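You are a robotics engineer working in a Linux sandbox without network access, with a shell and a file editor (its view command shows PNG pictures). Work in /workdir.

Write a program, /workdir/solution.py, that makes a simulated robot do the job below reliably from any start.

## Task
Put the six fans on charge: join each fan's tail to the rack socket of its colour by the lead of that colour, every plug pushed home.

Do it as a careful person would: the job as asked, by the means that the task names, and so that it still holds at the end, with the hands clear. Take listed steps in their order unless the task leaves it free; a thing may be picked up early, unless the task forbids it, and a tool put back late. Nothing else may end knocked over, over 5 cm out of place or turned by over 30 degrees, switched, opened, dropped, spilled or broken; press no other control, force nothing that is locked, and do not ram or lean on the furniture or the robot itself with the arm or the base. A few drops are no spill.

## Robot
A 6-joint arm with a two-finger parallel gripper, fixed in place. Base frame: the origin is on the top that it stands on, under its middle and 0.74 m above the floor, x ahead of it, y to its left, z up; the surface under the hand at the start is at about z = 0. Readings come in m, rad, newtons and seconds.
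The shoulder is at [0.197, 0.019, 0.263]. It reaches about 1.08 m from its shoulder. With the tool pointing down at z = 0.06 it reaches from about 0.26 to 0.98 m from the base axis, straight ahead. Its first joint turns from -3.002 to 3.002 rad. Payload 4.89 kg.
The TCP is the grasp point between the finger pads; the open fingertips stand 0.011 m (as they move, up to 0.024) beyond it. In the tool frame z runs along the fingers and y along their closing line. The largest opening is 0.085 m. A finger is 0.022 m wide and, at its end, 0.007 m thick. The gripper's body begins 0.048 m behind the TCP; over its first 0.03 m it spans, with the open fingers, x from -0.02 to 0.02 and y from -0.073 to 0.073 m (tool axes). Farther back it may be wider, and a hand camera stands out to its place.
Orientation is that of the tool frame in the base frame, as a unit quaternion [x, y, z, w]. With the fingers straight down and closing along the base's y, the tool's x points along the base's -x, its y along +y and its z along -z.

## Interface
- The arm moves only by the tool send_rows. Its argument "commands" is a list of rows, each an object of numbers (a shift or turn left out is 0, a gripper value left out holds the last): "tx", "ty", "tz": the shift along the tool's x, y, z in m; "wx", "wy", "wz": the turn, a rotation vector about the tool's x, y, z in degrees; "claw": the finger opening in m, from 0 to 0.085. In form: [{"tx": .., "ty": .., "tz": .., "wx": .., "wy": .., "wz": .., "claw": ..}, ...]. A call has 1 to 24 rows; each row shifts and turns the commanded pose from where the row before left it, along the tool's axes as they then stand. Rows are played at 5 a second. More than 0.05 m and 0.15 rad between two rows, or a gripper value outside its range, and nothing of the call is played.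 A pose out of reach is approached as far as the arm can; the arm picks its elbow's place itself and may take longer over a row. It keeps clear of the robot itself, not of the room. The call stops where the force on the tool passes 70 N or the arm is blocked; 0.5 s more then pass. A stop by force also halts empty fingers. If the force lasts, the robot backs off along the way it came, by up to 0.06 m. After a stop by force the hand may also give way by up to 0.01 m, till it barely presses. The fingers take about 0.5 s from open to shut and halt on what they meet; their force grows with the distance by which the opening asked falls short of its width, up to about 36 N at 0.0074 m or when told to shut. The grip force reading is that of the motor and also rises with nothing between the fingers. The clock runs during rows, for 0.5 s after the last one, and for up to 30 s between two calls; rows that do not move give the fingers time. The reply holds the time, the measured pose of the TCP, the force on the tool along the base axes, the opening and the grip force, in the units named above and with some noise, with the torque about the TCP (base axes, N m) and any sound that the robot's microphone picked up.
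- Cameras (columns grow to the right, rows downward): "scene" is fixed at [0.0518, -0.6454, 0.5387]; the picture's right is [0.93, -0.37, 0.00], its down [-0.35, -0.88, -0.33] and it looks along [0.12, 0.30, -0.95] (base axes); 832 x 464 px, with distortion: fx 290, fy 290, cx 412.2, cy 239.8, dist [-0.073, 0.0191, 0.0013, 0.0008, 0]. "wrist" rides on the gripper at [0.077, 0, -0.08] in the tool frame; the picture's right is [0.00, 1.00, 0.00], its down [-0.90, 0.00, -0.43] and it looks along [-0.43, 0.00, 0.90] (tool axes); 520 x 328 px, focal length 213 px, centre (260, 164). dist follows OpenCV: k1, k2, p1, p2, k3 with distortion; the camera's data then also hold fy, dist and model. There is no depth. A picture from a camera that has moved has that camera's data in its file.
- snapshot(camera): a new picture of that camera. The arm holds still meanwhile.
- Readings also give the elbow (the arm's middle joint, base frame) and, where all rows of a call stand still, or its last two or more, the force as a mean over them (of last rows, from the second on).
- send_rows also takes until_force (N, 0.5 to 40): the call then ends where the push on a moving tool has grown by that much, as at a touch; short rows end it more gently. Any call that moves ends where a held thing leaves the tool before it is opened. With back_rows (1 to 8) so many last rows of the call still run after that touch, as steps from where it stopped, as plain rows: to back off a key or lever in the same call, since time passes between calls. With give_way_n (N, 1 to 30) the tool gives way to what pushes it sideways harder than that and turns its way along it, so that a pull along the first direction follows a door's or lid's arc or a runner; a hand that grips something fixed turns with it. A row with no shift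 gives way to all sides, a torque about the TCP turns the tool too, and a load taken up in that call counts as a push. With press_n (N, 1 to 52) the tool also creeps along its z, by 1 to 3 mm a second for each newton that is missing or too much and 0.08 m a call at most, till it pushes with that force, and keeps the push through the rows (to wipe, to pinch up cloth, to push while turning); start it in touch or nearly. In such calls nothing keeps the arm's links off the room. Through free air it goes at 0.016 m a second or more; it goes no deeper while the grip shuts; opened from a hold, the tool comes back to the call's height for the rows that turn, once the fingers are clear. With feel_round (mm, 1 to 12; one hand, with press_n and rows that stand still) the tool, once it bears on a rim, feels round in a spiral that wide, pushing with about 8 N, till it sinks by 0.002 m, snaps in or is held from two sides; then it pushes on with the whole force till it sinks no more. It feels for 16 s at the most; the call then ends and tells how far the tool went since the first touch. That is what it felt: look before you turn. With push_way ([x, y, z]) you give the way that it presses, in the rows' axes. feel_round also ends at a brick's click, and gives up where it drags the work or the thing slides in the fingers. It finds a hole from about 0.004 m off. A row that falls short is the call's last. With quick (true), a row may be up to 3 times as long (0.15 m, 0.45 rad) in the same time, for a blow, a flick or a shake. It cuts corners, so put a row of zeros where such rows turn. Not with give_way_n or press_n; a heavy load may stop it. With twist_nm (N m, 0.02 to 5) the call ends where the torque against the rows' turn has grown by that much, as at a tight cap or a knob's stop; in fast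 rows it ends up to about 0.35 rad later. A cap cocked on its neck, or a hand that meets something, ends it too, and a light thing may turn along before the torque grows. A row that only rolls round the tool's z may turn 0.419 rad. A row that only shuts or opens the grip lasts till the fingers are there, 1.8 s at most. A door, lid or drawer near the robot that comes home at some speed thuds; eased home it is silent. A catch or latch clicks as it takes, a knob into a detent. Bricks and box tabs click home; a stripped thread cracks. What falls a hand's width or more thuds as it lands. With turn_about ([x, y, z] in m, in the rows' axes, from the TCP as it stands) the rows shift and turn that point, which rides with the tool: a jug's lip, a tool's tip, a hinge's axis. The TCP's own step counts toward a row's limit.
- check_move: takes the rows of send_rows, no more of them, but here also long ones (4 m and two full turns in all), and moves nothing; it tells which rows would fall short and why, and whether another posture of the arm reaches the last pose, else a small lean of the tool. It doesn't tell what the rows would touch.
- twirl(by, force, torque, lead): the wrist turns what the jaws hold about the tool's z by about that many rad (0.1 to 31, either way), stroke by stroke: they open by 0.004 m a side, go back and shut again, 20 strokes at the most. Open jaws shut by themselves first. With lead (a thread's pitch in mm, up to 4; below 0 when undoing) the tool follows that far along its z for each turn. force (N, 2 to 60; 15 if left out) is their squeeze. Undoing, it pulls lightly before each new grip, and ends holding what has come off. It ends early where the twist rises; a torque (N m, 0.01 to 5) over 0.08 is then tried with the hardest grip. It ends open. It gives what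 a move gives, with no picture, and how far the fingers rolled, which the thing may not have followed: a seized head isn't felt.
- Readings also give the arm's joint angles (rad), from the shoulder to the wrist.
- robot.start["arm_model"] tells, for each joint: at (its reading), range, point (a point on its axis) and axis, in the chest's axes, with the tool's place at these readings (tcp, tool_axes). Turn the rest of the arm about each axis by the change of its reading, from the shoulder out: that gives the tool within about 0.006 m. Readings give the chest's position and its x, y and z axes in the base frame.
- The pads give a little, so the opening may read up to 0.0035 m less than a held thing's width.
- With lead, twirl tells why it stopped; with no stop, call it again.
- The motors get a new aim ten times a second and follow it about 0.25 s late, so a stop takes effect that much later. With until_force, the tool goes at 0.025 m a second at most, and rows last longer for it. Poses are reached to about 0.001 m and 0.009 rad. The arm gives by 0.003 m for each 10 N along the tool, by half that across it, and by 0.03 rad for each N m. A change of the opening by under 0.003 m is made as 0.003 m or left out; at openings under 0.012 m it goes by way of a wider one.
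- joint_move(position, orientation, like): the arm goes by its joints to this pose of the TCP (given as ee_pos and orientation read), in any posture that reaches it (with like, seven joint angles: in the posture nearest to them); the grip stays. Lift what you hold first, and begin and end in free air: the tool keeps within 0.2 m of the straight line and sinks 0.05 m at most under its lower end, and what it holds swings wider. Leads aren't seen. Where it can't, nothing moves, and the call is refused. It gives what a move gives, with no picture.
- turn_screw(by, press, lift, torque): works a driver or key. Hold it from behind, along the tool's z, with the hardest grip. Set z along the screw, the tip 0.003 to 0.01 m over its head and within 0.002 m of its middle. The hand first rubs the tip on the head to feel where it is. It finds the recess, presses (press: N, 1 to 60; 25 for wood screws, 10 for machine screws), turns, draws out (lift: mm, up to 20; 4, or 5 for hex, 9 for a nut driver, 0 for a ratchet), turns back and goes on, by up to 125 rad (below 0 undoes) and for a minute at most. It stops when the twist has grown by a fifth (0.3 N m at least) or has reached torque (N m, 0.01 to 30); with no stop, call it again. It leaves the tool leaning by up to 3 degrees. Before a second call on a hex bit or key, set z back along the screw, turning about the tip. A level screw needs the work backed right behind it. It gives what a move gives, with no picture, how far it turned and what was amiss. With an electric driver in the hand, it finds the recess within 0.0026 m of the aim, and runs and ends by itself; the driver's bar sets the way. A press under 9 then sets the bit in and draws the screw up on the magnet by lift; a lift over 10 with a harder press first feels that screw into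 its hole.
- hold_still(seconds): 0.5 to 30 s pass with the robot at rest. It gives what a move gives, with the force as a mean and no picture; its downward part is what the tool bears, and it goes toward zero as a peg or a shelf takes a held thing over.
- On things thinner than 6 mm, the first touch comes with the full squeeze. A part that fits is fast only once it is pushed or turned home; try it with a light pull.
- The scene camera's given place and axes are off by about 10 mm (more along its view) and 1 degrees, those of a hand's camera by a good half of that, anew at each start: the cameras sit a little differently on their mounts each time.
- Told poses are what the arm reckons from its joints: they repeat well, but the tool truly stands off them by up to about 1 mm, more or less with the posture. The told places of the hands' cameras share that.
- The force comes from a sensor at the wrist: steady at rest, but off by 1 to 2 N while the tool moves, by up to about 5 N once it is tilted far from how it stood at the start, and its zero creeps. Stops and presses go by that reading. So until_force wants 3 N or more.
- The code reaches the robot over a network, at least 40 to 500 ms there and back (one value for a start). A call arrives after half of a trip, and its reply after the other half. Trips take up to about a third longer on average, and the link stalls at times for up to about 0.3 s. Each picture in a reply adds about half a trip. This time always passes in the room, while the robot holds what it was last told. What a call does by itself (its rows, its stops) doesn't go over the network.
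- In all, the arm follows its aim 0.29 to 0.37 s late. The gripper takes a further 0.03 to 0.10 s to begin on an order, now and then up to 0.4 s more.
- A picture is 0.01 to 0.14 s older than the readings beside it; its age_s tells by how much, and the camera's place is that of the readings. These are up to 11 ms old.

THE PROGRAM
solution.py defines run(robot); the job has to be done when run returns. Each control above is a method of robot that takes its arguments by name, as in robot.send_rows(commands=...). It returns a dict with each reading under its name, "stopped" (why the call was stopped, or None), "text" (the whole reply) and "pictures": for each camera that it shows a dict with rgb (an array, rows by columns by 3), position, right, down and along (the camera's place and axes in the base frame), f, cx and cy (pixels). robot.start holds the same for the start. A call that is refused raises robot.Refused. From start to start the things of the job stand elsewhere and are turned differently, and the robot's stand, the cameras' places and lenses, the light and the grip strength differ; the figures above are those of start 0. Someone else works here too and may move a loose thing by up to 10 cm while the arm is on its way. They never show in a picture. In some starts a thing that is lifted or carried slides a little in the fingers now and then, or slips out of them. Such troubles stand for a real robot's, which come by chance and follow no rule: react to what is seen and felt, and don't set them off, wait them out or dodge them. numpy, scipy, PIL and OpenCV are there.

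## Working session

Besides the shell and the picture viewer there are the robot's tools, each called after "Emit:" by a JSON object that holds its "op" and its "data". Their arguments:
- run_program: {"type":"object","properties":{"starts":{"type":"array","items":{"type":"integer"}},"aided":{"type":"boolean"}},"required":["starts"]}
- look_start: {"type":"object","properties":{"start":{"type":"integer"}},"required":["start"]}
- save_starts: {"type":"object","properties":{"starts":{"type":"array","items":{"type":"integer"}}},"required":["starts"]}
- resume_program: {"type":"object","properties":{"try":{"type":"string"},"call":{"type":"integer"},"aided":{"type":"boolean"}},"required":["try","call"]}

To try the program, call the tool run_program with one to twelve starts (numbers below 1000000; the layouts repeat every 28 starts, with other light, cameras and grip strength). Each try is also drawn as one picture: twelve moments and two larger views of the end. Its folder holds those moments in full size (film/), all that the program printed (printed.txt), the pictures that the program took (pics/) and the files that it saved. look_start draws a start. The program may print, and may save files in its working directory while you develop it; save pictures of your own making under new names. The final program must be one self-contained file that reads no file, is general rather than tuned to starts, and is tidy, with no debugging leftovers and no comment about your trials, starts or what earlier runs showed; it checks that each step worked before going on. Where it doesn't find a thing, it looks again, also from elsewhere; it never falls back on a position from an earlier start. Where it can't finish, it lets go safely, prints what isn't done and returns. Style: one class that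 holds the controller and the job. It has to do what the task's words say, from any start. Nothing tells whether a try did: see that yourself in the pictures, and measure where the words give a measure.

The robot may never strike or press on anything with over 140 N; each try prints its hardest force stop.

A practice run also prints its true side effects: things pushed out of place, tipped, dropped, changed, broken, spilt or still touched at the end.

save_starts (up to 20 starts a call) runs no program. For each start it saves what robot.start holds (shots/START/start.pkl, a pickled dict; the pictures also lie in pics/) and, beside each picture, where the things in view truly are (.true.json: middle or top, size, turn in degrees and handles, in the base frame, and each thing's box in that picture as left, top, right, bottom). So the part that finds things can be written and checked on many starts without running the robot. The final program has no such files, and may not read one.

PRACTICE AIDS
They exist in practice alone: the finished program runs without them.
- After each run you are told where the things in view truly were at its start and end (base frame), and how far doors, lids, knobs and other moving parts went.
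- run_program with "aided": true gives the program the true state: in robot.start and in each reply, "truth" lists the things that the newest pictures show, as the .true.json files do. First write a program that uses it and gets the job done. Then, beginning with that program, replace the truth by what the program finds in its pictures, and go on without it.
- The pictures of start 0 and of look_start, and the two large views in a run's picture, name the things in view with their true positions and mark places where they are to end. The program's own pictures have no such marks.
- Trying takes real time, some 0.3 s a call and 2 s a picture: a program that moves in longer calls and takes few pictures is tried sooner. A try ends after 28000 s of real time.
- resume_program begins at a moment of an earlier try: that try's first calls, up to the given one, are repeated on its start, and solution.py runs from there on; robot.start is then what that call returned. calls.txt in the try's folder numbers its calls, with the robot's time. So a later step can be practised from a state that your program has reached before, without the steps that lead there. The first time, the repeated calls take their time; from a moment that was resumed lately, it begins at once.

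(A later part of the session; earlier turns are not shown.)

View /workdir/dev/m_s0.png

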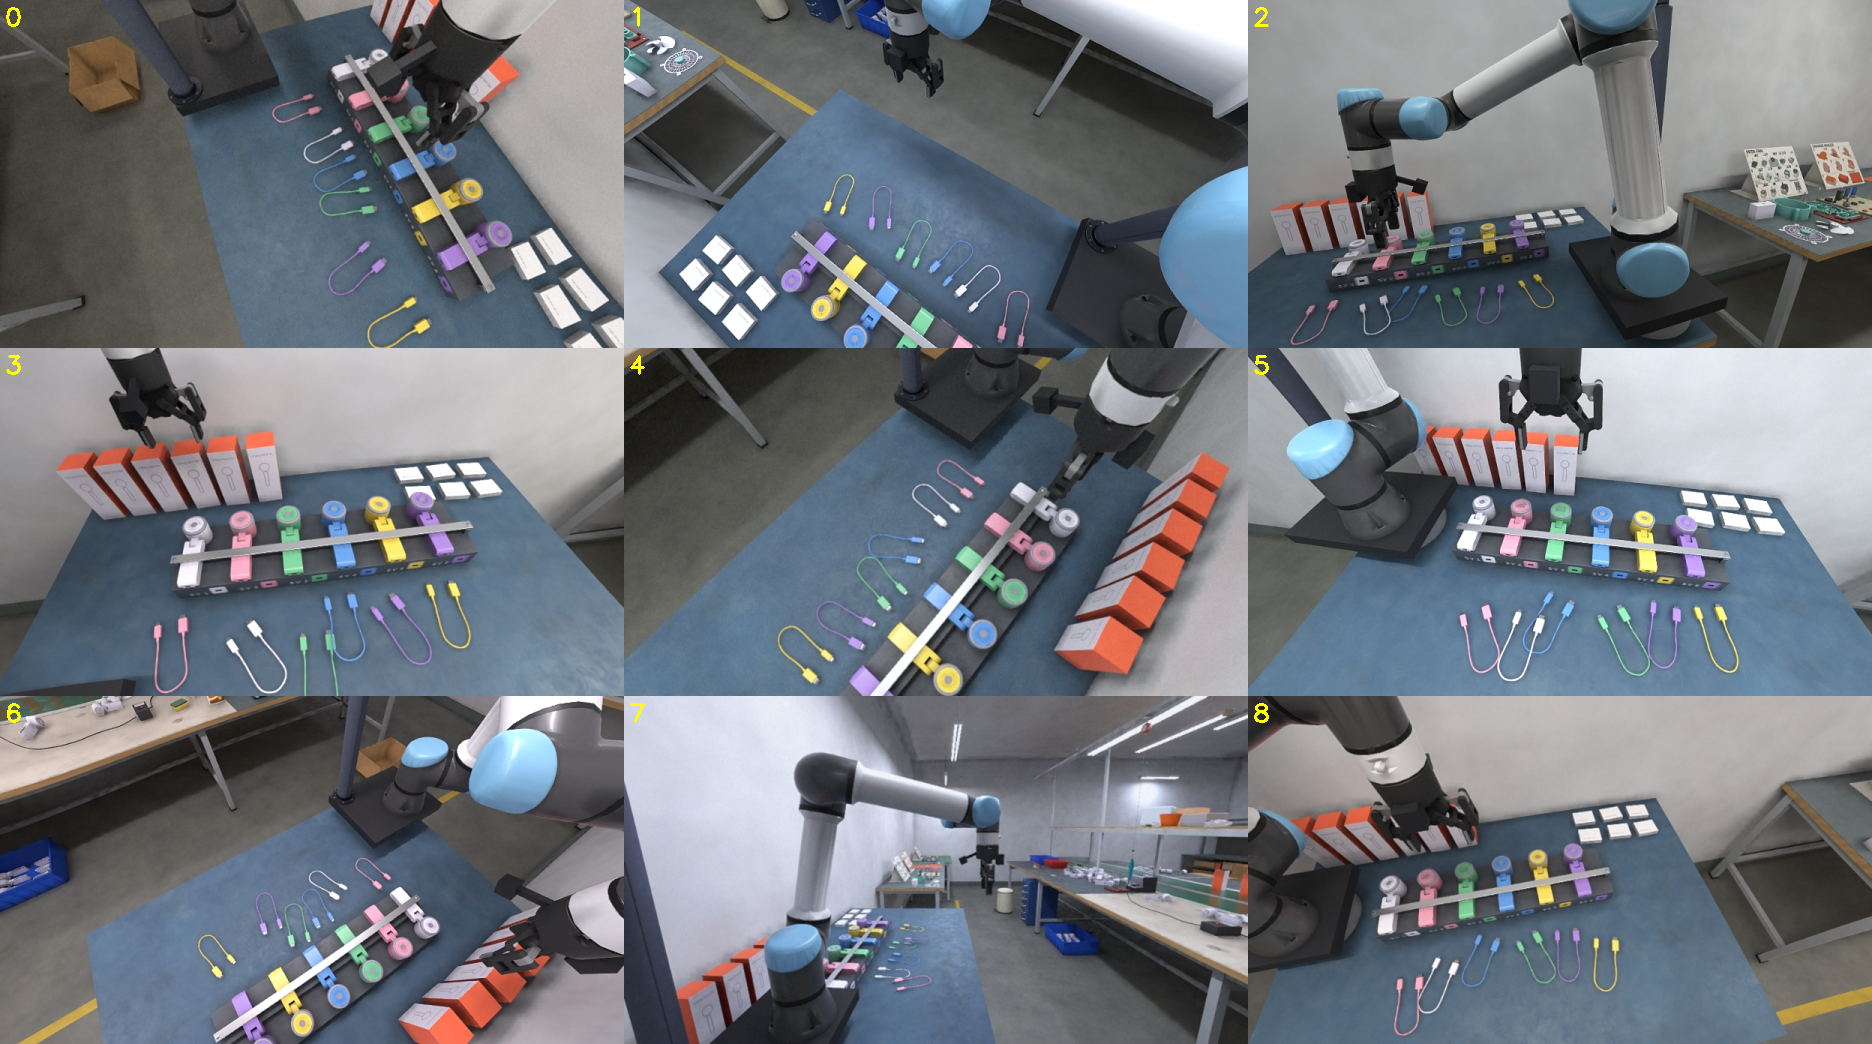

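View /workdir/dev/m_s9.png

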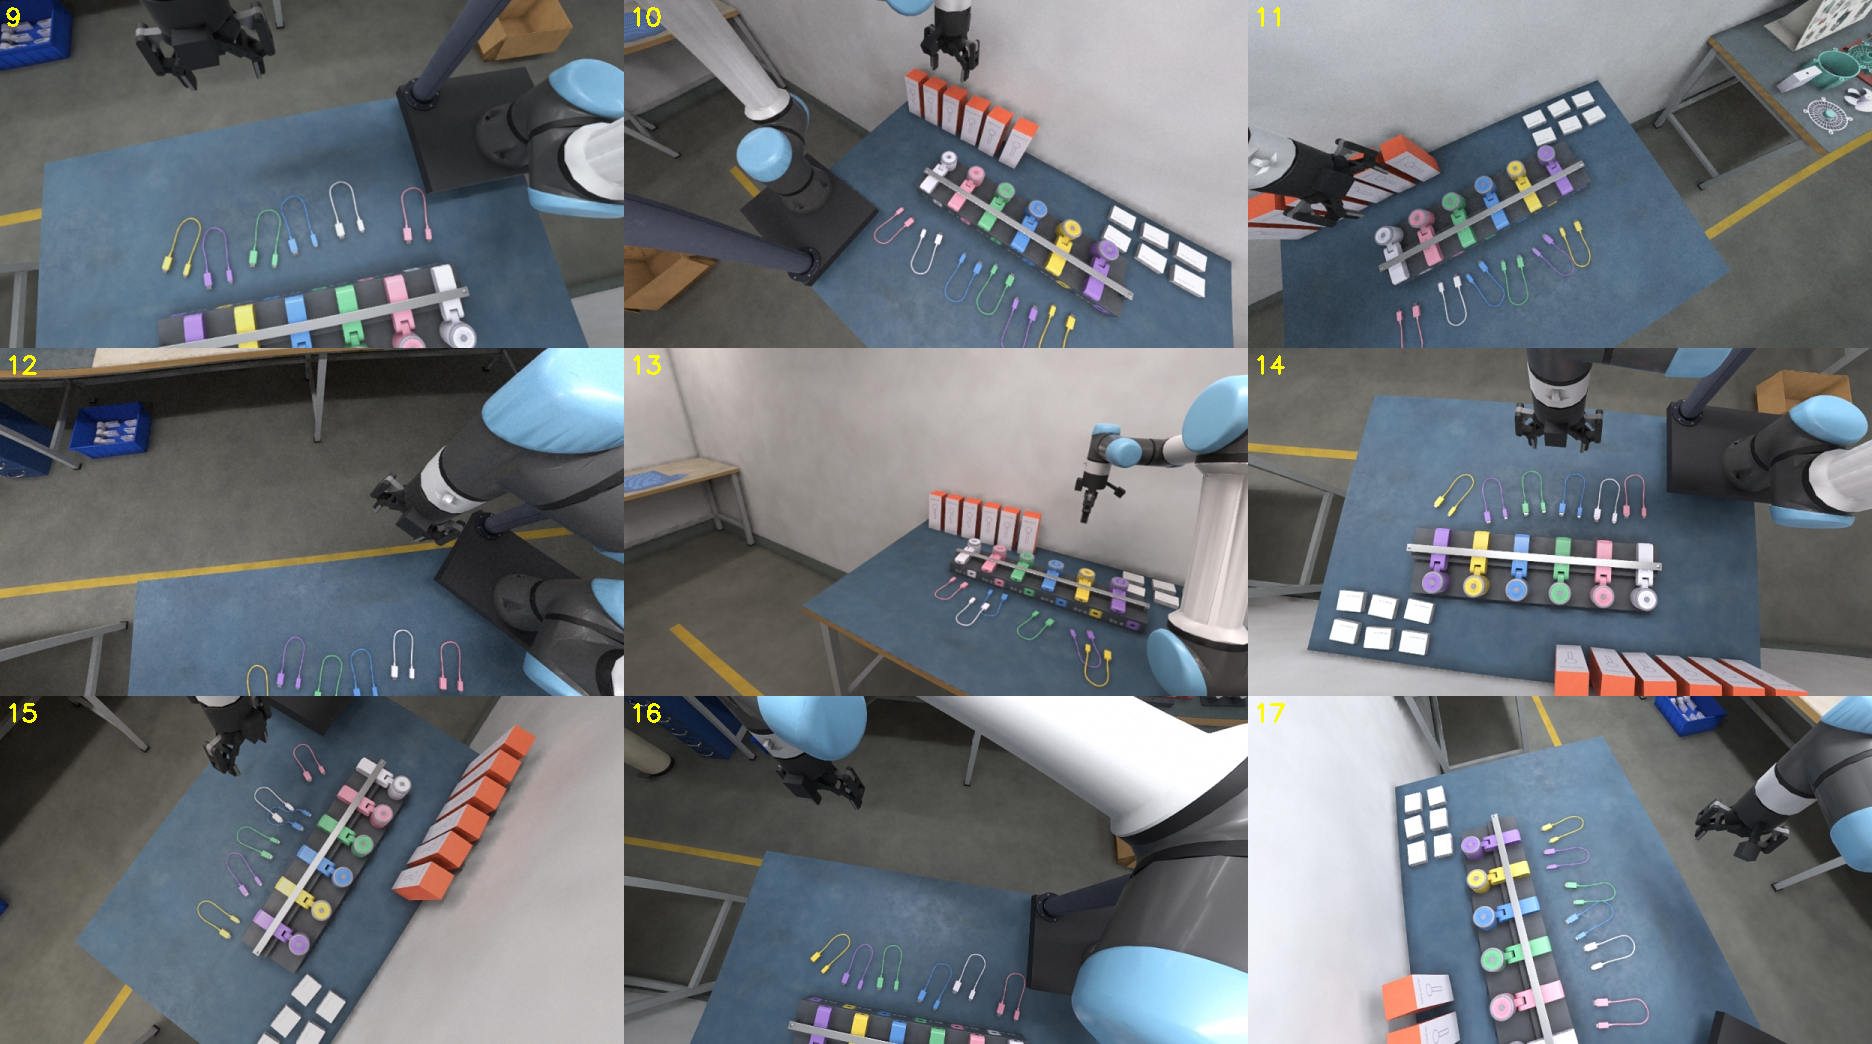

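View /workdir/dev/m_s18.png

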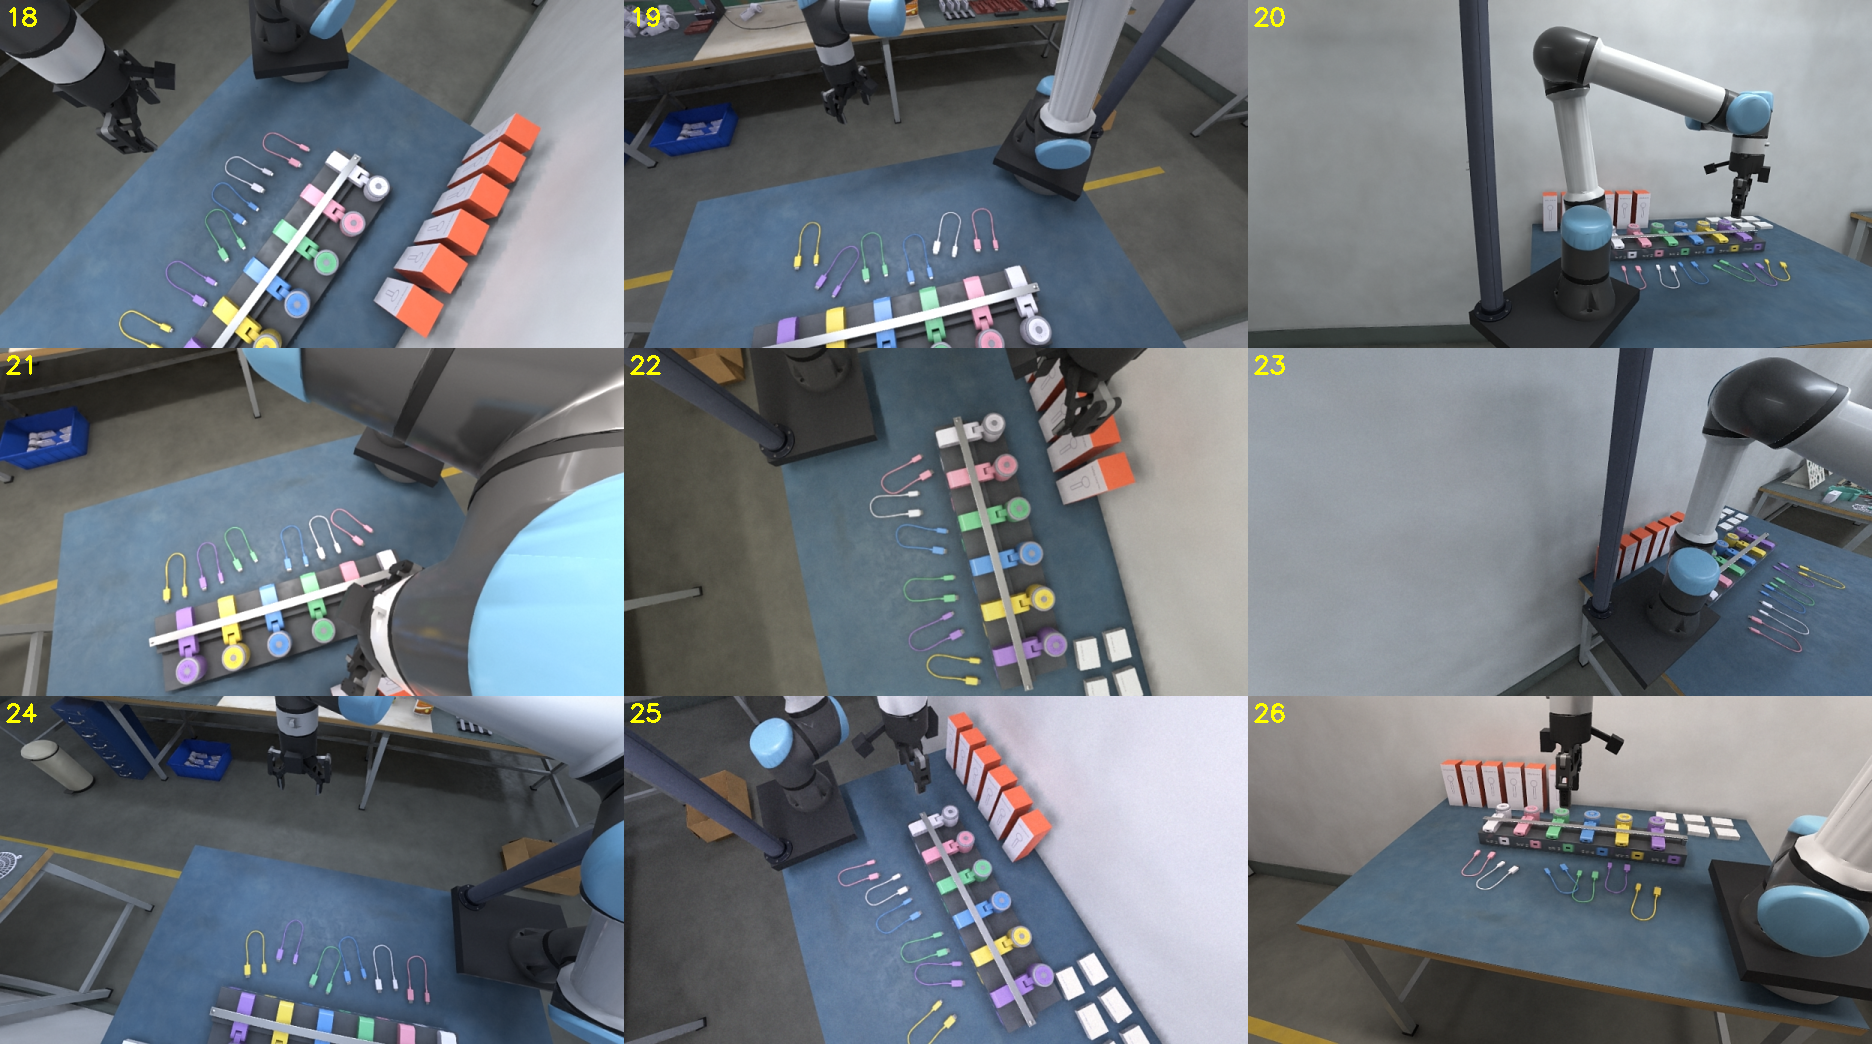

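```bash
cd /workdir; cat > dev/lay.py <<'E'
import json, numpy as np,pickle
import cv2
out=[]
for s in range(28):
    T={}
    for c in ['scene','wrist']:
        for t in json.load(open(f'shots/{s}/pics/000_{c}.true.json'))['things']: T[t['name']]=t
    d=pickle.load(open(f'shots/{s}/start.pkl','rb'))
    print(s,d['joint angles'], ' '.join(f"{k.split()[1][:2]}({v['centre'][0]:.2f},{v['centre'][1]:.2f},{v['centre'][2]:.3f},{v['yaw']:.0f})" for k,v in T.items() if k.startswith('large')))
E
python3 dev/lay.py
python3 -c "
import cv2
a=cv2.imread('shots/3/pics/000_scene.png')[190:464,180:660]
cv2.imwrite('dev/a.png',cv2.resize(a,None,fx=3.3,fy=3.3,interpolation=cv2.INTER_CUBIC))"
```

```text
0 [-1.433, 0.213, 0.0, 1.775, 1.988, 1.571, -1.433] wh(0.27,-0.43,0.005,-81) pi(0.23,-0.29,0.005,-90) gr(0.24,-0.61,0.005,-105) bl(0.26,-0.52,0.005,-86) ye(0.23,-0.89,0.005,-86)
1 [-1.95, 0.738, 0.0, 0.963, 1.702, 1.571, -1.951] wh(0.23,-0.41,0.005,-107) pi(0.26,-0.27,0.005,-77) gr(0.24,-0.61,0.005,-81) bl(0.21,-0.51,0.005,-102) ye(0.25,-0.89,0.005,-68)
2 [-0.435, 0.206, 0.0, 1.817, 2.025, 1.571, -0.435] wh(0.70,-0.23,0.005,-156) pi(0.84,-0.24,0.005,-174) gr(0.50,-0.21,0.005,-163) bl(0.60,-0.24,0.005,164) ye(0.26,-0.20,0.005,-166)
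3 [-0.812, 0.194, 0.0, 1.822, 2.016, 1.571, -0.812] wh(0.23,-0.40,0.005,-55) pi(0.26,-0.25,0.005,-80) gr(0.19,-0.55,0.005,-93) bl(0.27,-0.61,0.005,-89) ye(0.26,-0.84,0.005,-95)
4 [-1.061, -0.058, 0.0, 1.955, 1.897, 1.571, -1.061] wh(0.20,-0.40,0.005,-94) pi(0.21,-0.29,0.005,-91) gr(0.23,-0.65,0.005,-96) bl(0.22,-0.53,0.005,-59) ye(0.22,-0.87,0.005,-85)
5 [1.279, -0.11, 0.0, 1.95, 1.84, 1.571, 1.281] wh(0.23,0.45,0.005,82) pi(0.22,0.32,0.005,122) gr(0.18,0.63,0.005,121) bl(0.19,0.51,0.005,68) ye(0.15,0.86,0.005,98)
6 [-0.829, 0.192, 0.0, 1.682, 1.873, 1.571, -0.827] wh(0.20,-0.41,0.005,-69) pi(0.25,-0.26,0.005,-82) gr(0.25,-0.61,0.005,-108) bl(0.24,-0.52,0.005,-98) ye(0.21,-0.85,0.005,-76)
7 [0.351, 0.208, 0.0, 1.562, 1.772, 1.571, 0.351] wh(0.15,0.39,0.005,92) pi(0.23,0.32,0.005,112) gr(0.16,0.63,0.005,81) bl(0.18,0.51,0.005,78) ye(0.17,0.86,0.005,75)
8 [1.253, 0.023, 0.0, 1.772, 1.794, 1.571, 1.253] wh(0.22,0.40,0.005,64) pi(0.24,0.31,0.005,88) gr(0.18,0.64,0.005,109) bl(0.18,0.52,0.005,62) ye(0.24,0.85,0.005,73)
9 [-1.958, 0.195, 0.0, 1.569, 1.765, 1.571, -1.96] wh(0.19,-0.42,0.005,-88) pi(0.23,-0.26,0.005,-99) gr(0.21,-0.64,0.005,-105) bl(0.20,-0.55,0.005,-84) ye(0.19,-0.86,0.005,-114)
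10 [-0.737, -0.012, 0.0, 1.82, 1.808, 1.571, -0.737] wh(0.21,-0.41,0.005,-73) pi(0.19,-0.29,0.005,-100) gr(0.23,-0.65,0.005,-88) bl(0.20,-0.55,0.005,-85) ye(0.23,-0.84,0.005,-85)
11 [1.433, 0.347, 0.0, 1.494, 1.841, 1.571, 1.433] wh(0.14,0.46,0.005,39) pi(0.05,0.34,0.005,36) gr(0.30,0.58,0.005,33) bl(0.20,0.53,0.005,61) ye(0.44,0.74,0.005,40)
12 [-1.576, -0.079, 0.0, 1.99, 1.909, 1.571, -1.574] wh(0.43,-0.14,0.005,-57) pi(0.37,-0.01,0.005,-58) gr(0.62,-0.28,0.005,-63) bl(0.55,-0.19,0.005,-45) ye(0.78,-0.40,0.005,-43)
13 [-1.105, 0.291, 0.0, 1.635, 1.927, 1.571, -1.105] wh(0.67,-0.18,0.005,174) pi(0.78,-0.25,0.005,170) gr(0.46,-0.22,0.005,163) bl(0.63,-0.26,0.005,-178) ye(0.28,-0.17,0.005,-175)
14 [-1.635, 0.126, 0.0, 1.852, 1.977, 1.571, -1.635] wh(0.22,-0.40,0.005,-95) pi(0.20,-0.31,0.005,-87) gr(0.22,-0.61,0.005,-77) bl(0.21,-0.50,0.005,-94) ye(0.23,-0.88,0.005,-118)
15 [-1.684, 0.026, 0.0, 1.943, 1.969, 1.576, -1.691] wh(0.17,-0.50,0.005,-97) pi(0.17,-0.32,0.005,-118) gr(0.21,-0.62,0.005,-81) bl(0.24,-0.48,0.005,-86) ye(0.25,-0.89,0.005,-88)
16 [-2.054, 0.749, 0.0, 0.778, 1.527, 1.571, -2.054] wh(0.20,-0.41,0.005,-107) pi(0.24,-0.26,0.005,-100) gr(0.23,-0.65,0.005,-86) bl(0.24,-0.51,0.005,-108) ye(0.19,-0.88,0.005,-124)
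17 [0.41, 0.054, 0.0, 1.997, 2.049, 1.571, 0.412] wh(0.16,0.45,0.005,45) pi(0.05,0.37,0.005,29) gr(0.30,0.58,0.005,25) bl(0.21,0.53,0.005,58) ye(0.45,0.74,0.005,55)
18 [0.73, -0.086, 0.0, 1.981, 1.894, 1.571, 0.728] wh(0.18,0.44,0.005,55) pi(0.07,0.38,0.005,54) gr(0.28,0.60,0.005,28) bl(0.24,0.52,0.005,47) ye(0.46,0.81,0.005,63)
19 [0.372, 0.188, 0.0, 1.833, 2.021, 1.569, 0.37] wh(0.17,0.44,0.005,20) pi(0.07,0.37,0.005,34) gr(0.29,0.61,0.005,48) bl(0.19,0.55,0.005,46) ye(0.48,0.69,0.005,42)
20 [0.574, -0.168, 0.0, 2.07, 1.902, 1.571, 0.574] wh(0.14,0.45,0.005,30) pi(0.04,0.37,0.005,38) gr(0.29,0.62,0.005,75) bl(0.20,0.54,0.005,41) ye(0.47,0.75,0.005,11)
21 [1.494, 0.274, 0.0, 1.463, 1.737, 1.571, 1.496] wh(0.10,0.46,0.005,47) pi(0.02,0.37,0.005,77) gr(0.30,0.61,0.005,58) bl(0.17,0.53,0.005,41) ye(0.44,0.78,0.005,41)
22 [-1.005, 0.04, 0.0, 1.798, 1.838, 1.571, -1.005] wh(0.20,-0.41,0.005,-98) pi(0.25,-0.32,0.005,-74) gr(0.23,-0.65,0.005,-99) bl(0.23,-0.52,0.005,-112) ye(0.24,-0.87,0.005,-111)
23 [0.534, -0.038, 0.0, 2.037, 1.997, 1.571, 0.536] wh(0.21,0.44,0.005,100) pi(0.22,0.33,0.005,108) gr(0.20,0.63,0.005,85) bl(0.18,0.55,0.005,94) ye(0.23,0.83,0.005,102)
24 [-2.054, 0.747, 0.0, 0.803, 1.552, 1.571, -2.054] wh(0.22,-0.42,0.005,-77) pi(0.23,-0.32,0.005,-86) gr(0.25,-0.63,0.005,-101) bl(0.22,-0.52,0.005,-69) ye(0.26,-0.84,0.005,-71)
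25 [-1.148, -0.236, 0.0, 2.063, 1.827, 1.569, -1.15] wh(0.22,-0.42,0.005,-86) pi(0.15,-0.33,0.005,-97) gr(0.25,-0.65,0.005,-98) bl(0.22,-0.51,0.005,-83) ye(0.19,-0.82,0.005,-72)
26 [-0.468, -0.08, 0.0, 2.0, 1.92, 1.571, -0.468] wh(0.70,-0.19,0.005,158) pi(0.80,-0.25,0.005,178) gr(0.45,-0.21,0.005,-178) bl(0.55,-0.23,0.005,-145) ye(0.28,-0.17,0.005,172)
27 [1.607, 0.379, 0.0, 1.566, 1.944, 1.571, 1.609] wh(0.17,0.42,0.005,75) pi(0.24,0.31,0.005,87) gr(0.15,0.62,0.005,94) bl(0.17,0.53,0.005,103) ye(0.16,0.88,0.005,94)
```

View /workdir/dev/a.png

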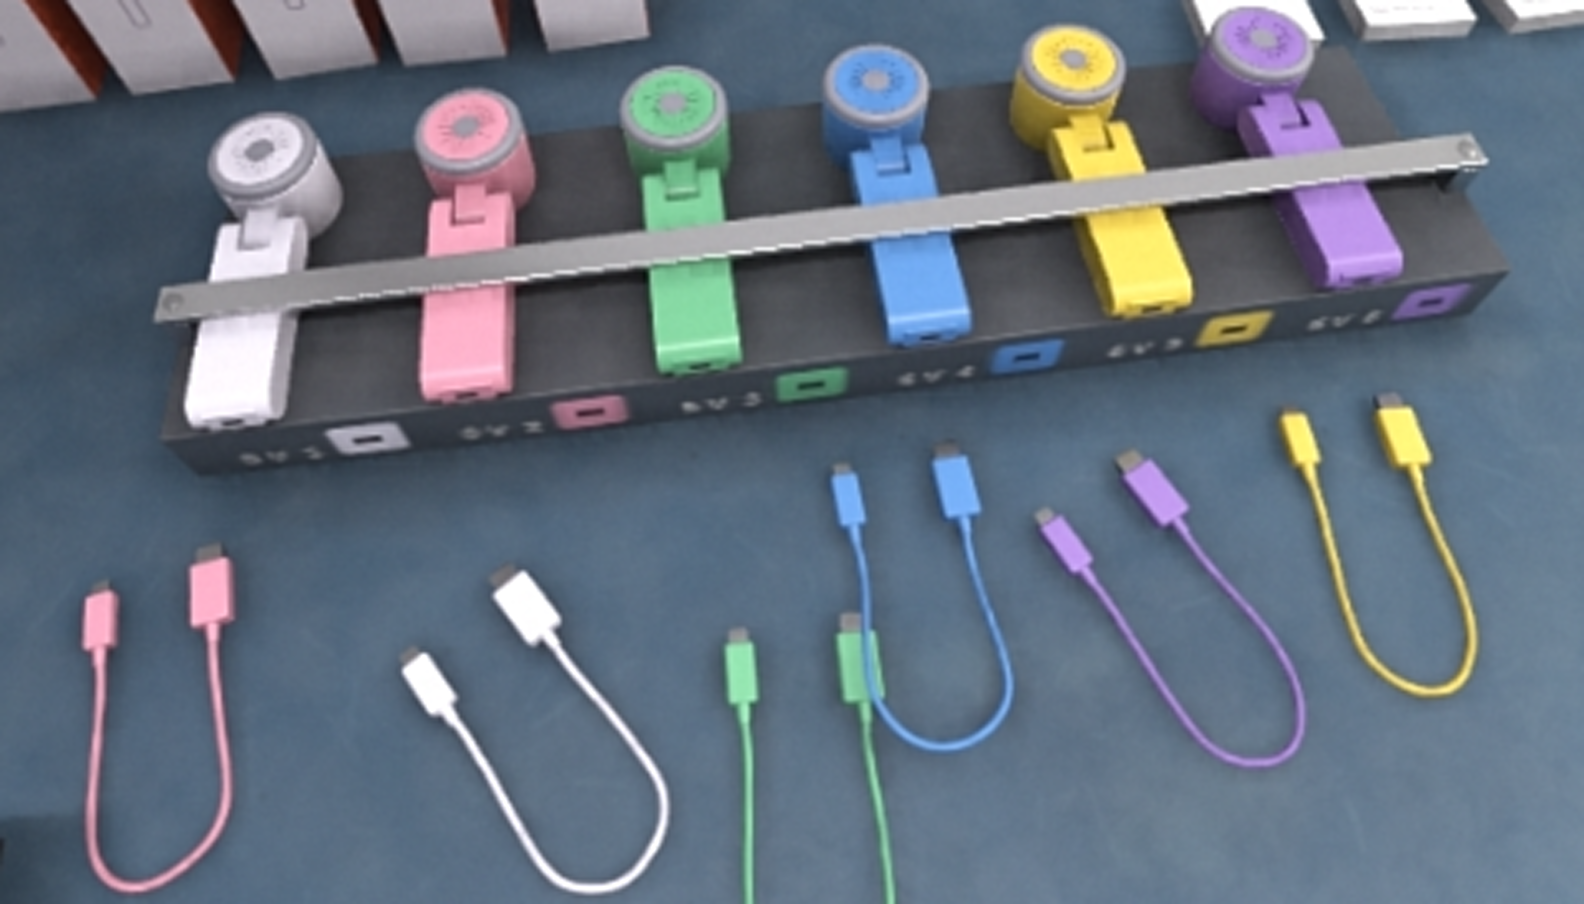

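```bash
cd /workdir; cat > dev/base.py <<'E'
import numpy as np, pickle, time
from scipy.spatial.transform import Rotation as Rot
def frame(yaw, pitch=0.0):
    # tool -x points along yaw; pitch>0 leans the fingers forward
    f=np.array([np.cos(yaw),np.sin(yaw),0]); up=np.array([0,0,1.]); l=np.cross(up,f)
    z=-up*np.cos(pitch)+f*np.sin(pitch)
    return np.column_stack([np.cross(l,z),l,z])
class B:
    def __init__(s,robot):
        s.r=robot; s.last=robot.start; s.log=[]; s.sync()
    def sync(s):
        s.p=np.array(s.last['ee_pos']); s.R=Rot.from_quat(s.last['orientation']).as_matrix()
    def go(s,p,R=None,claw=None,step=0.045,astep=0.14,hold=0,**kw):
        p=np.array(p,float); R=s.R if R is None else R
        rv=Rot.from_matrix(s.R.T@R).as_rotvec()
        n=int(max(1,np.ceil(np.linalg.norm(p-s.p)/step),np.ceil(np.linalg.norm(rv)/astep)))
        rows=[];Rc=s.R.copy();d=(p-s.p)/n
        for i in range(n):
            t=Rc.T@d; w=np.degrees(rv/n)
            row=dict(tx=t[0],ty=t[1],tz=t[2],wx=w[0],wy=w[1],wz=w[2])
            if claw is not None: row['claw']=claw
            rows.append({k:float(v) for k,v in row.items()}); Rc=Rc@Rot.from_rotvec(rv/n).as_matrix()
        rows+=[dict(tx=0.0)]*hold
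        s.p=p;s.R=R
        for i in range(0,len(rows),24):
            t0=time.time()
            s.last=s.r.send_rows(commands=rows[i:i+24],**kw)
            L=s.last
            e=(np.array(L['ee_pos'])-p)*1000; er=Rot.from_matrix(R.T@Rot.from_quat(L['orientation']).as_matrix()).as_rotvec()
            print('go',np.round(p,4),'err',np.round(e,1),np.round(np.degrees(er),2),'F',L['contact_force'],'T',L['ft_torque'],'gap',L['finger_gap'],L['grasp_force'],'t',L['time_s'],'real %.1f'%(time.time()-t0),L['stopped'],list(L['pictures']) if L.get('pictures') else '')
            if L['stopped']: print(L['text']); s.sync(); break
        return s.last
    def snap(s,cam='wrist',tag=''):
        t0=time.time()
        r=s.r.snapshot(camera=cam); s.log.append((tag,r)); print('snap',tag,'real %.1f'%(time.time()-t0)); return r
    def save(s):
        pickle.dump(s.log,open('log.pkl','wb'))
E
cat dev/base.py > solution.py; cat >> solution.py <<'E'
def run(robot):
    b=B(robot)
    r=b.go([0.22,-0.55,0.25],frame(0)); print(r['text'])
    r=b.snap(tag='top'); print(r['text'], r.keys())
    for y in (-0.35,-0.45,-0.55,-0.65,-0.75,-0.85):
        b.go([0.28,y,0.10],frame(0)); b.snap()
    for y in (-0.8,-0.7,-0.6,-0.5,-0.4):
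        b.go([0.29,y,0.07],frame(0,0.6)); b.snap()
    b.snap('scene')
    b.go([0.28,-0.5,0.15],frame(0.6,0.2)); b.snap()
    b.go([0.28,-0.6,0.15],frame(-0.6,0.2)); b.snap()
    b.go([0.25,-0.6,0.15],frame(0),claw=0.013,hold=2); b.snap()
    b.snap('scene')
    b.go([0.25,-0.6,0.15],frame(0),claw=0.0,hold=2); b.snap()
    b.save()
E
```

```text
(no output)
```

Emit:
{"op": "run_program", "data": {"starts": [0], "aided": true}}

```text
start 0: the program ran to its end; ended at 39 s after 34 calls; force stops 0; side effects: none; picture: runs/004_start0/film.png
truly, at the start (base frame, m): white lead middle [0.19, -0.413, 0.002]; small white plug middle [0.26, -0.376, 0.004], turned -81.0 degrees; large white plug middle [0.268, -0.428, 0.005], turned -81.0 degrees; pink lead middle [0.153, -0.26, 0.002]; small pink plug middle [0.228, -0.234, 0.004], turned -90.0 degrees; large pink plug middle [0.227, -0.287, 0.005], turned -90.0 degrees; green lead middle [0.174, -0.566, 0.002]; small green plug middle [0.253, -0.561, 0.004], turned -105.0 degrees; large green plug middle [0.239, -0.612, 0.005], turned -105.0 degrees; blue lead middle [0.185, -0.498, 0.002]; small blue plug middle [0.257, -0.467, 0.004], turned -86.0 degrees; large blue plug middle [0.261, -0.52, 0.005], turned -86.0 degrees; yellow lead middle [0.158, -0.871, 0.002]; small yellow plug middle [0.231, -0.841, 0.004], turned -86.0 degrees; large yellow plug middle [0.234, -0.894, 0.005], turned -86.0 degrees; purple lead middle [0.122, -0.734, 0.002]
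truly, at the end (base frame, m): white lead middle [0.19, -0.413, 0.002]; small white plug middle [0.26, -0.376, 0.004], turned -81.0 degrees; large white plug middle [0.268, -0.428, 0.005], turned -81.0 degrees; green lead middle [0.174, -0.566, 0.002]; small green plug middle [0.253, -0.561, 0.004], turned -105.0 degrees; large green plug middle [0.239, -0.612, 0.005], turned -105.0 degrees; blue lead middle [0.185, -0.498, 0.002]; small blue plug middle [0.257, -0.467, 0.004], turned -86.0 degrees; large blue plug middle [0.261, -0.52, 0.005], turned -86.0 degrees; yellow lead middle [0.158, -0.871, 0.002]; small yellow plug middle [0.231, -0.841, 0.004], turned -86.0 degrees; large yellow plug middle [0.234, -0.894, 0.005], turned -86.0 degrees; purple lead middle [0.122, -0.734, 0.002]; small purple plug middle [0.187, -0.689, 0.004], turned -74.0 degrees; large purple plug middle [0.201, -0.74, 0.005], turned -74.0 degrees; charging rack middle [0.406, -0.528, 0.042], turned -89.0 degrees
0, 0.0], [0.0, 1.0, 0.0], [0.0, 0.0, 1.0]]
snap top real 0.5
taken dict_keys(['stopped', 'text', 'taken', 'truth', 'pictures'])
go [ 0.28 -0.35  0.1 ] err [0.4 0.  0.3] [ 0.11  0.11 -0.11] F [-0.2, -0.5, 1.0] T [0.06, -0.02, 0.01] gap 0.0852 0.1 t 3.9 real 1.1 None 
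snap  real 0.5
go [ 0.28 -0.45  0.1 ] err [-0.3  0.4 -0.1] [-0.23  0.   -0.11] F [-0.3, 0.8, 1.0] T [-0.1, -0.02, 0.01] gap 0.0852 0.0 t 6.1 real 0.8 None 
snap  real 0.6
go [ 0.28 -0.55  0.1 ] err [-0.4  0.4 -0.3] [-0.23  0.   -0.11] F [-0.4, 0.8, 0.4] T [-0.12, -0.03, -0.01] gap 0.0852 0.1 t 8.2 real 0.9 None 
snap  real 0.5
go [ 0.28 -0.65  0.1 ] err [-0.1 -0.1 -0.5] [-0.23  0.   -0.11] F [0.2, 0.8, 0.4] T [-0.11, 0.05, -0.01] gap 0.0852 0.1 t 10.3 real 0.9 None 
snap  real 0.5
go [ 0.28 -0.75  0.1 ] err [-0.7  0.  -0.3] [-0.23  0.   -0.11] F [0.1, 0.7, 0.2] T [-0.11, 0.02, 0.0] gap 0.0852 0.1 t 12.5 real 0.9 None 
snap  real 0.7
go [ 0.28 -0.85  0.1 ] err [-1.   0.3 -0.1] [-0.23  0.   -0.11] F [0.0, 0.2, 0.2] T [-0.02, 0.01, 0.01] gap 0.0852 0.1 t 14.7 real 0.9 None 
snap  real 0.5
go [ 0.29 -0.8   0.07] err [-0.2  0.3  0.1] [-0.11 -0.06  0.03] F [-0.8, -1.7, 2.2] T [0.19, 0.07, 0.15] gap 0.0852 0.2 t 17.1 real 0.9 None 
snap  real 0.6
go [ 0.29 -0.7   0.07] err [-1.   0.5  0. ] [ 0.03 -0.06  0.11] F [-0.3, -1.7, 2.6] T [0.19, 0.14, 0.16] gap 0.0852 0.0 t 19.4 real 0.9 None 
snap  real 0.7
go [ 0.29 -0.6   0.07] err [-0.6  0.5  0.3] [ 0.25 -0.17  0.04] F [-0.5, -1.2, 2.3] T [0.14, 0.1, 0.1] gap 0.0852 0.0 t 21.6 real 0.9 None 
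snap  real 0.5
go [ 0.29 -0.5   0.07] err [-0.6  0.1  0.3] [ 0.25 -0.17  0.04] F [-0.5, -1.6, 2.5] T [0.18, 0.12, 0.13] gap 0.0852 0.0 t 23.8 real 1.1 None 
snap  real 0.5
go [ 0.29 -0.4   0.07] err [ 0.4 -0.1  0.8] [ 0.25 -0.17  0.04] F [0.0, -2.2, 2.5] T [0.25, 0.17, 0.19] gap 0.0852 0.1 t 25.9 real 0.9 None 
snap  real 0.7
snap  real 0.9
go [ 0.28 -0.5   0.15] err [-0.6 -0.1  0. ] [-0.33 -0.3   0.02] F [-0.5, -0.4, 1.0] T [0.03, -0.05, -0.01] gap 0.0852 0.1 t 29.1 real 1.3 None 
snap  real 0.5
go [ 0.28 -0.6   0.15] err [-0.6 -0.2  0. ] [-0.14 -0.28  0.03] F [-0.1, 0.2, 1.4] T [-0.02, 0.06, 0.01] gap 0.0852 0.1 t 32.4 real 1.6 None 
snap  real 0.7
go [ 0.25 -0.6   0.15] err [-0.2  0.1 -0.5] [-0.11  0.11  0.11] F [0.3, 0.6, 1.2] T [-0.07, 0.04, 0.0] gap 0.0127 0.1 t 35.4 real 1.3 None 
snap  real 0.5
snap  real 0.9
go [ 0.25 -0.6   0.15] err [-0.2  0.1 -0.6] [-0.11  0.11  0.11] F [0.4, 0.8, 1.1] T [-0.1, 0.05, 0.01] gap 0.0 28.7 t 38.2 real 1.1 None 
snap  real 0.6
```

```bash
cd /workdir; ls runs/004_start0 runs/004_start0/pics | head -60; head -30 runs/004_start0/printed.txt; python3 -c "
import pickle,glob
L=pickle.load(open(glob.glob('runs/004_start0/**/log.pkl',recursive=True)[0],'rb'))
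seen=set()
for t,r in L:
    tr=r['truth']
    tr=tr['things'] if isinstance(tr,dict) else tr
    for x in tr:
        if 'plug' not in x['name'] and 'lead' not in x['name'] and x['name'] not in seen: seen.add(x['name']); print(x)
print(L[0][1]['taken'])
"
```

```text
runs/004_start0:
calls.txt
film
film.png
log.pkl
pics
printed.txt
solution.py

runs/004_start0/pics:
000_scene.json
000_scene.png
000_wrist.json
000_wrist.png
002_wrist.json
002_wrist.png
004_wrist.json
004_wrist.png
007_wrist.json
007_wrist.png
009_wrist.json
009_wrist.png
011_wrist.json
011_wrist.png
014_wrist.json
014_wrist.png
016_wrist.json
016_wrist.png
018_wrist.json
018_wrist.png
021_wrist.json
021_wrist.png
023_wrist.json
023_wrist.png
025_wrist.json
025_wrist.png
028_wrist.json
028_wrist.png
029_scene.json
029_scene.png
031_wrist.json
031_wrist.png
034_wrist.json
034_wrist.png
036_wrist.json
036_wrist.png
037_scene.json
037_scene.png
039_wrist.json
039_wrist.png
go [ 0.22 -0.55  0.25] err [-1.  0.  0.] [-0.11 -0.11 -0.11] F [0.0, 0.7, 0.8] T [-0.1, 0.02, -0.01] gap 0.0852 0.0 t 1.2 real 0.6 None 
time_s: 1.2
ee_pos: [0.219, -0.55, 0.25]
orientation: [-0.001, 1.0, 0.001, 0.001]
contact_force: [0.0, 0.7, 0.8]
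ft_torque: [-0.1, 0.02, -0.01]
finger_gap: 0.0852
grasp_force: 0.0
joint angles: [-1.527, 0.26, 0.0, 1.792, 2.051, 1.569, -1.527]
elbow: [0.0722, -0.109, 0.6742]
joints allow a turn about the tool's z of: [4.538, -1.396]
chest position: [-0.0, 0.0001, 0.263]
chest axes: [[1.0, 0.0, 0.0], [0.0, 1.0, 0.0], [0.0, 0.0, 1.0]]
snap top real 0.5
taken dict_keys(['stopped', 'text', 'taken', 'truth', 'pictures'])
go [ 0.28 -0.35  0.1 ] err [0.4 0.  0.3] [ 0.11  0.11 -0.11] F [-0.2, -0.5, 1.0] T [0.06, -0.02, 0.01] gap 0.0852 0.1 t 3.9 real 1.1 None 
snap  real 0.5
go [ 0.28 -0.45  0.1 ] err [-0.3  0.4 -0.1] [-0.23  0.   -0.11] F [-0.3, 0.8, 1.0] T [-0.1, -0.02, 0.01] gap 0.0852 0.0 t 6.1 real 0.8 None 
snap  real 0.6
go [ 0.28 -0.55  0.1 ] err [-0.4  0.4 -0.3] [-0.23  0.   -0.11] F [-0.4, 0.8, 0.4] T [-0.12, -0.03, -0.01] gap 0.0852 0.1 t 8.2 real 0.9 None 
snap  real 0.5
go [ 0.28 -0.65  0.1 ] err [-0.1 -0.1 -0.5] [-0.23  0.   -0.11] F [0.2, 0.8, 0.4] T [-0.11, 0.05, -0.01] gap 0.0852 0.1 t 10.3 real 0.9 None 
snap  real 0.5
go [ 0.28 -0.75  0.1 ] err [-0.7  0.  -0.3] [-0.23  0.   -0.11] F [0.1, 0.7, 0.2] T [-0.11, 0.02, 0.0] gap 0.0852 0.1 t 12.5 real 0.9 None 
snap  real 0.7
go [ 0.28 -0.85  0.1 ] err [-1.   0.3 -0.1] [-0.23  0.   -0.11] F [0.0, 0.2, 0.2] T [-0.02, 0.01, 0.01] gap 0.0852 0.1 t 14.7 real 0.9 None 
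snap  real 0.5
go [ 0.29 -0.8   0.07] err [-0.2  0.3  0.1] [-0.11 -0.06  0.03] F [-0.8, -1.7, 2.2] T [0.19, 0.07, 0.15] gap 0.0852 0.2 t 17.1 real 0.9 None 
snap  real 0.6
go [ 0.29 -0.7   0.07] err [-1.   0.5  0. ] [ 0.03 -0.06  0.11] F [-0.3, -1.7, 2.6] T [0.19, 0.14, 0.16] gap 0.0852 0.0 t 19.4 real 0.9 None 
{'name': 'charging rack', 'centre': [0.406, -0.528, 0.042], 'size': [0.68, 0.182, 0.084], 'yaw': -89.0, 'tilt': 0, 'foot_top_z': [0.0, 0.084]}
```

View /workdir/runs/004_start0/film.png

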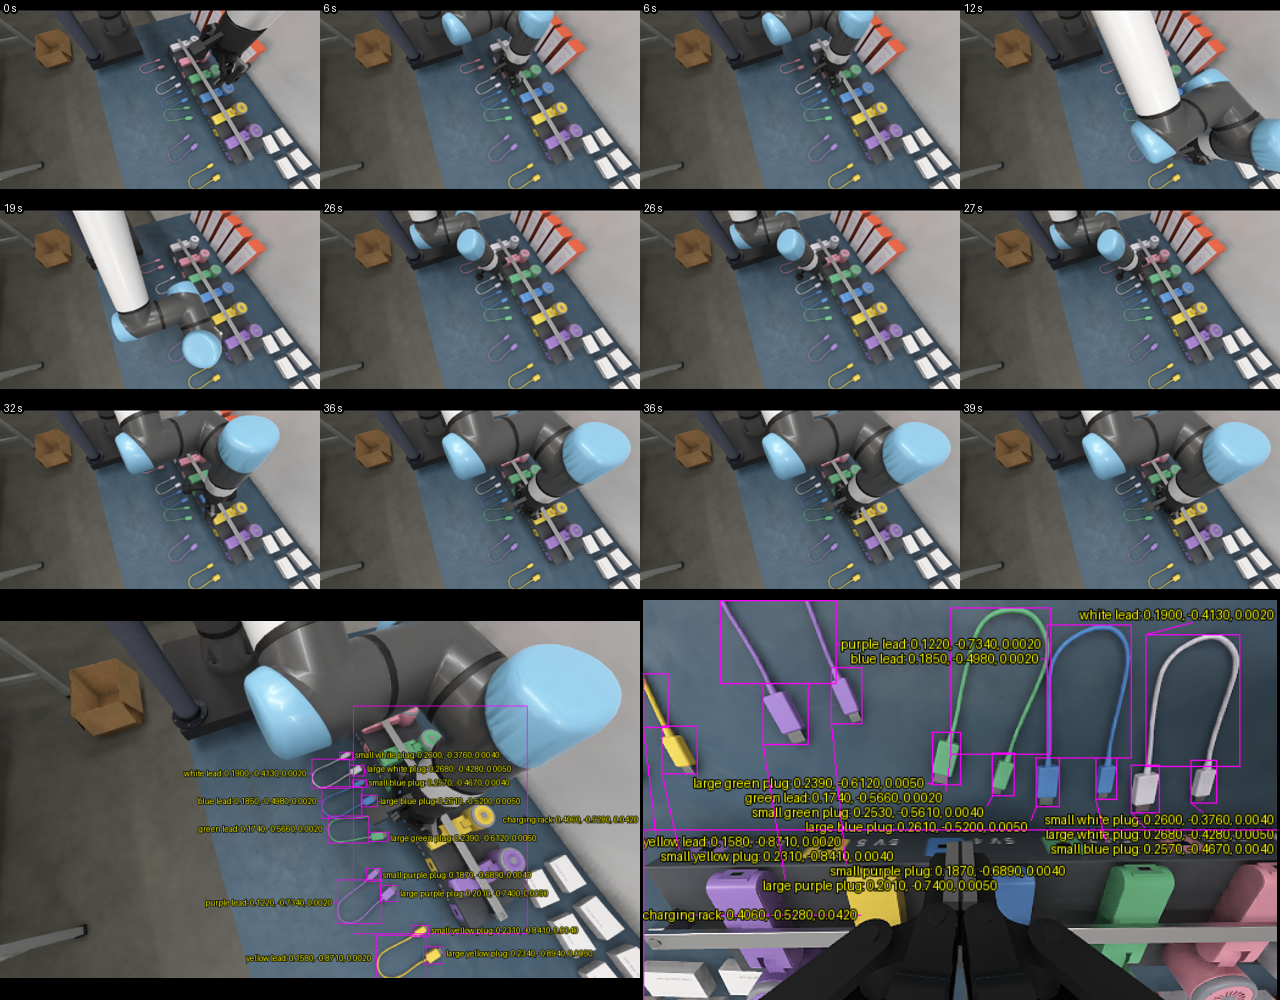

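```bash
cd /workdir; cat > dev/grid.py <<'E'
import sys,cv2,numpy as np
# grid.py out cols scale files...
out,cols,sc=sys.argv[1],int(sys.argv[2]),float(sys.argv[3])
ims=[]
for f in sys.argv[4:]:
    a=cv2.imread(f); a=cv2.resize(a,(int(520*sc),int(328*sc)),interpolation=cv2.INTER_CUBIC if sc>1 else cv2.INTER_AREA)
    cv2.putText(a,f.split('/')[-1][:14],(3,14),0,0.5,(0,255,255),1); ims.append(a)
while len(ims)%cols: ims.append(np.zeros_like(ims[0]))
cv2.imwrite(out,np.vstack([np.hstack(ims[i:i+cols]) for i in range(0,len(ims),cols)]))
E
cd runs/004_start0/pics; python3 ../../../dev/grid.py ../../../dev/a.png 2 1.6 007_wrist.png 011_wrist.png 021_wrist.png 025_wrist.png 036_wrist.png 031_wrist.png
```

```text
(no output)
```

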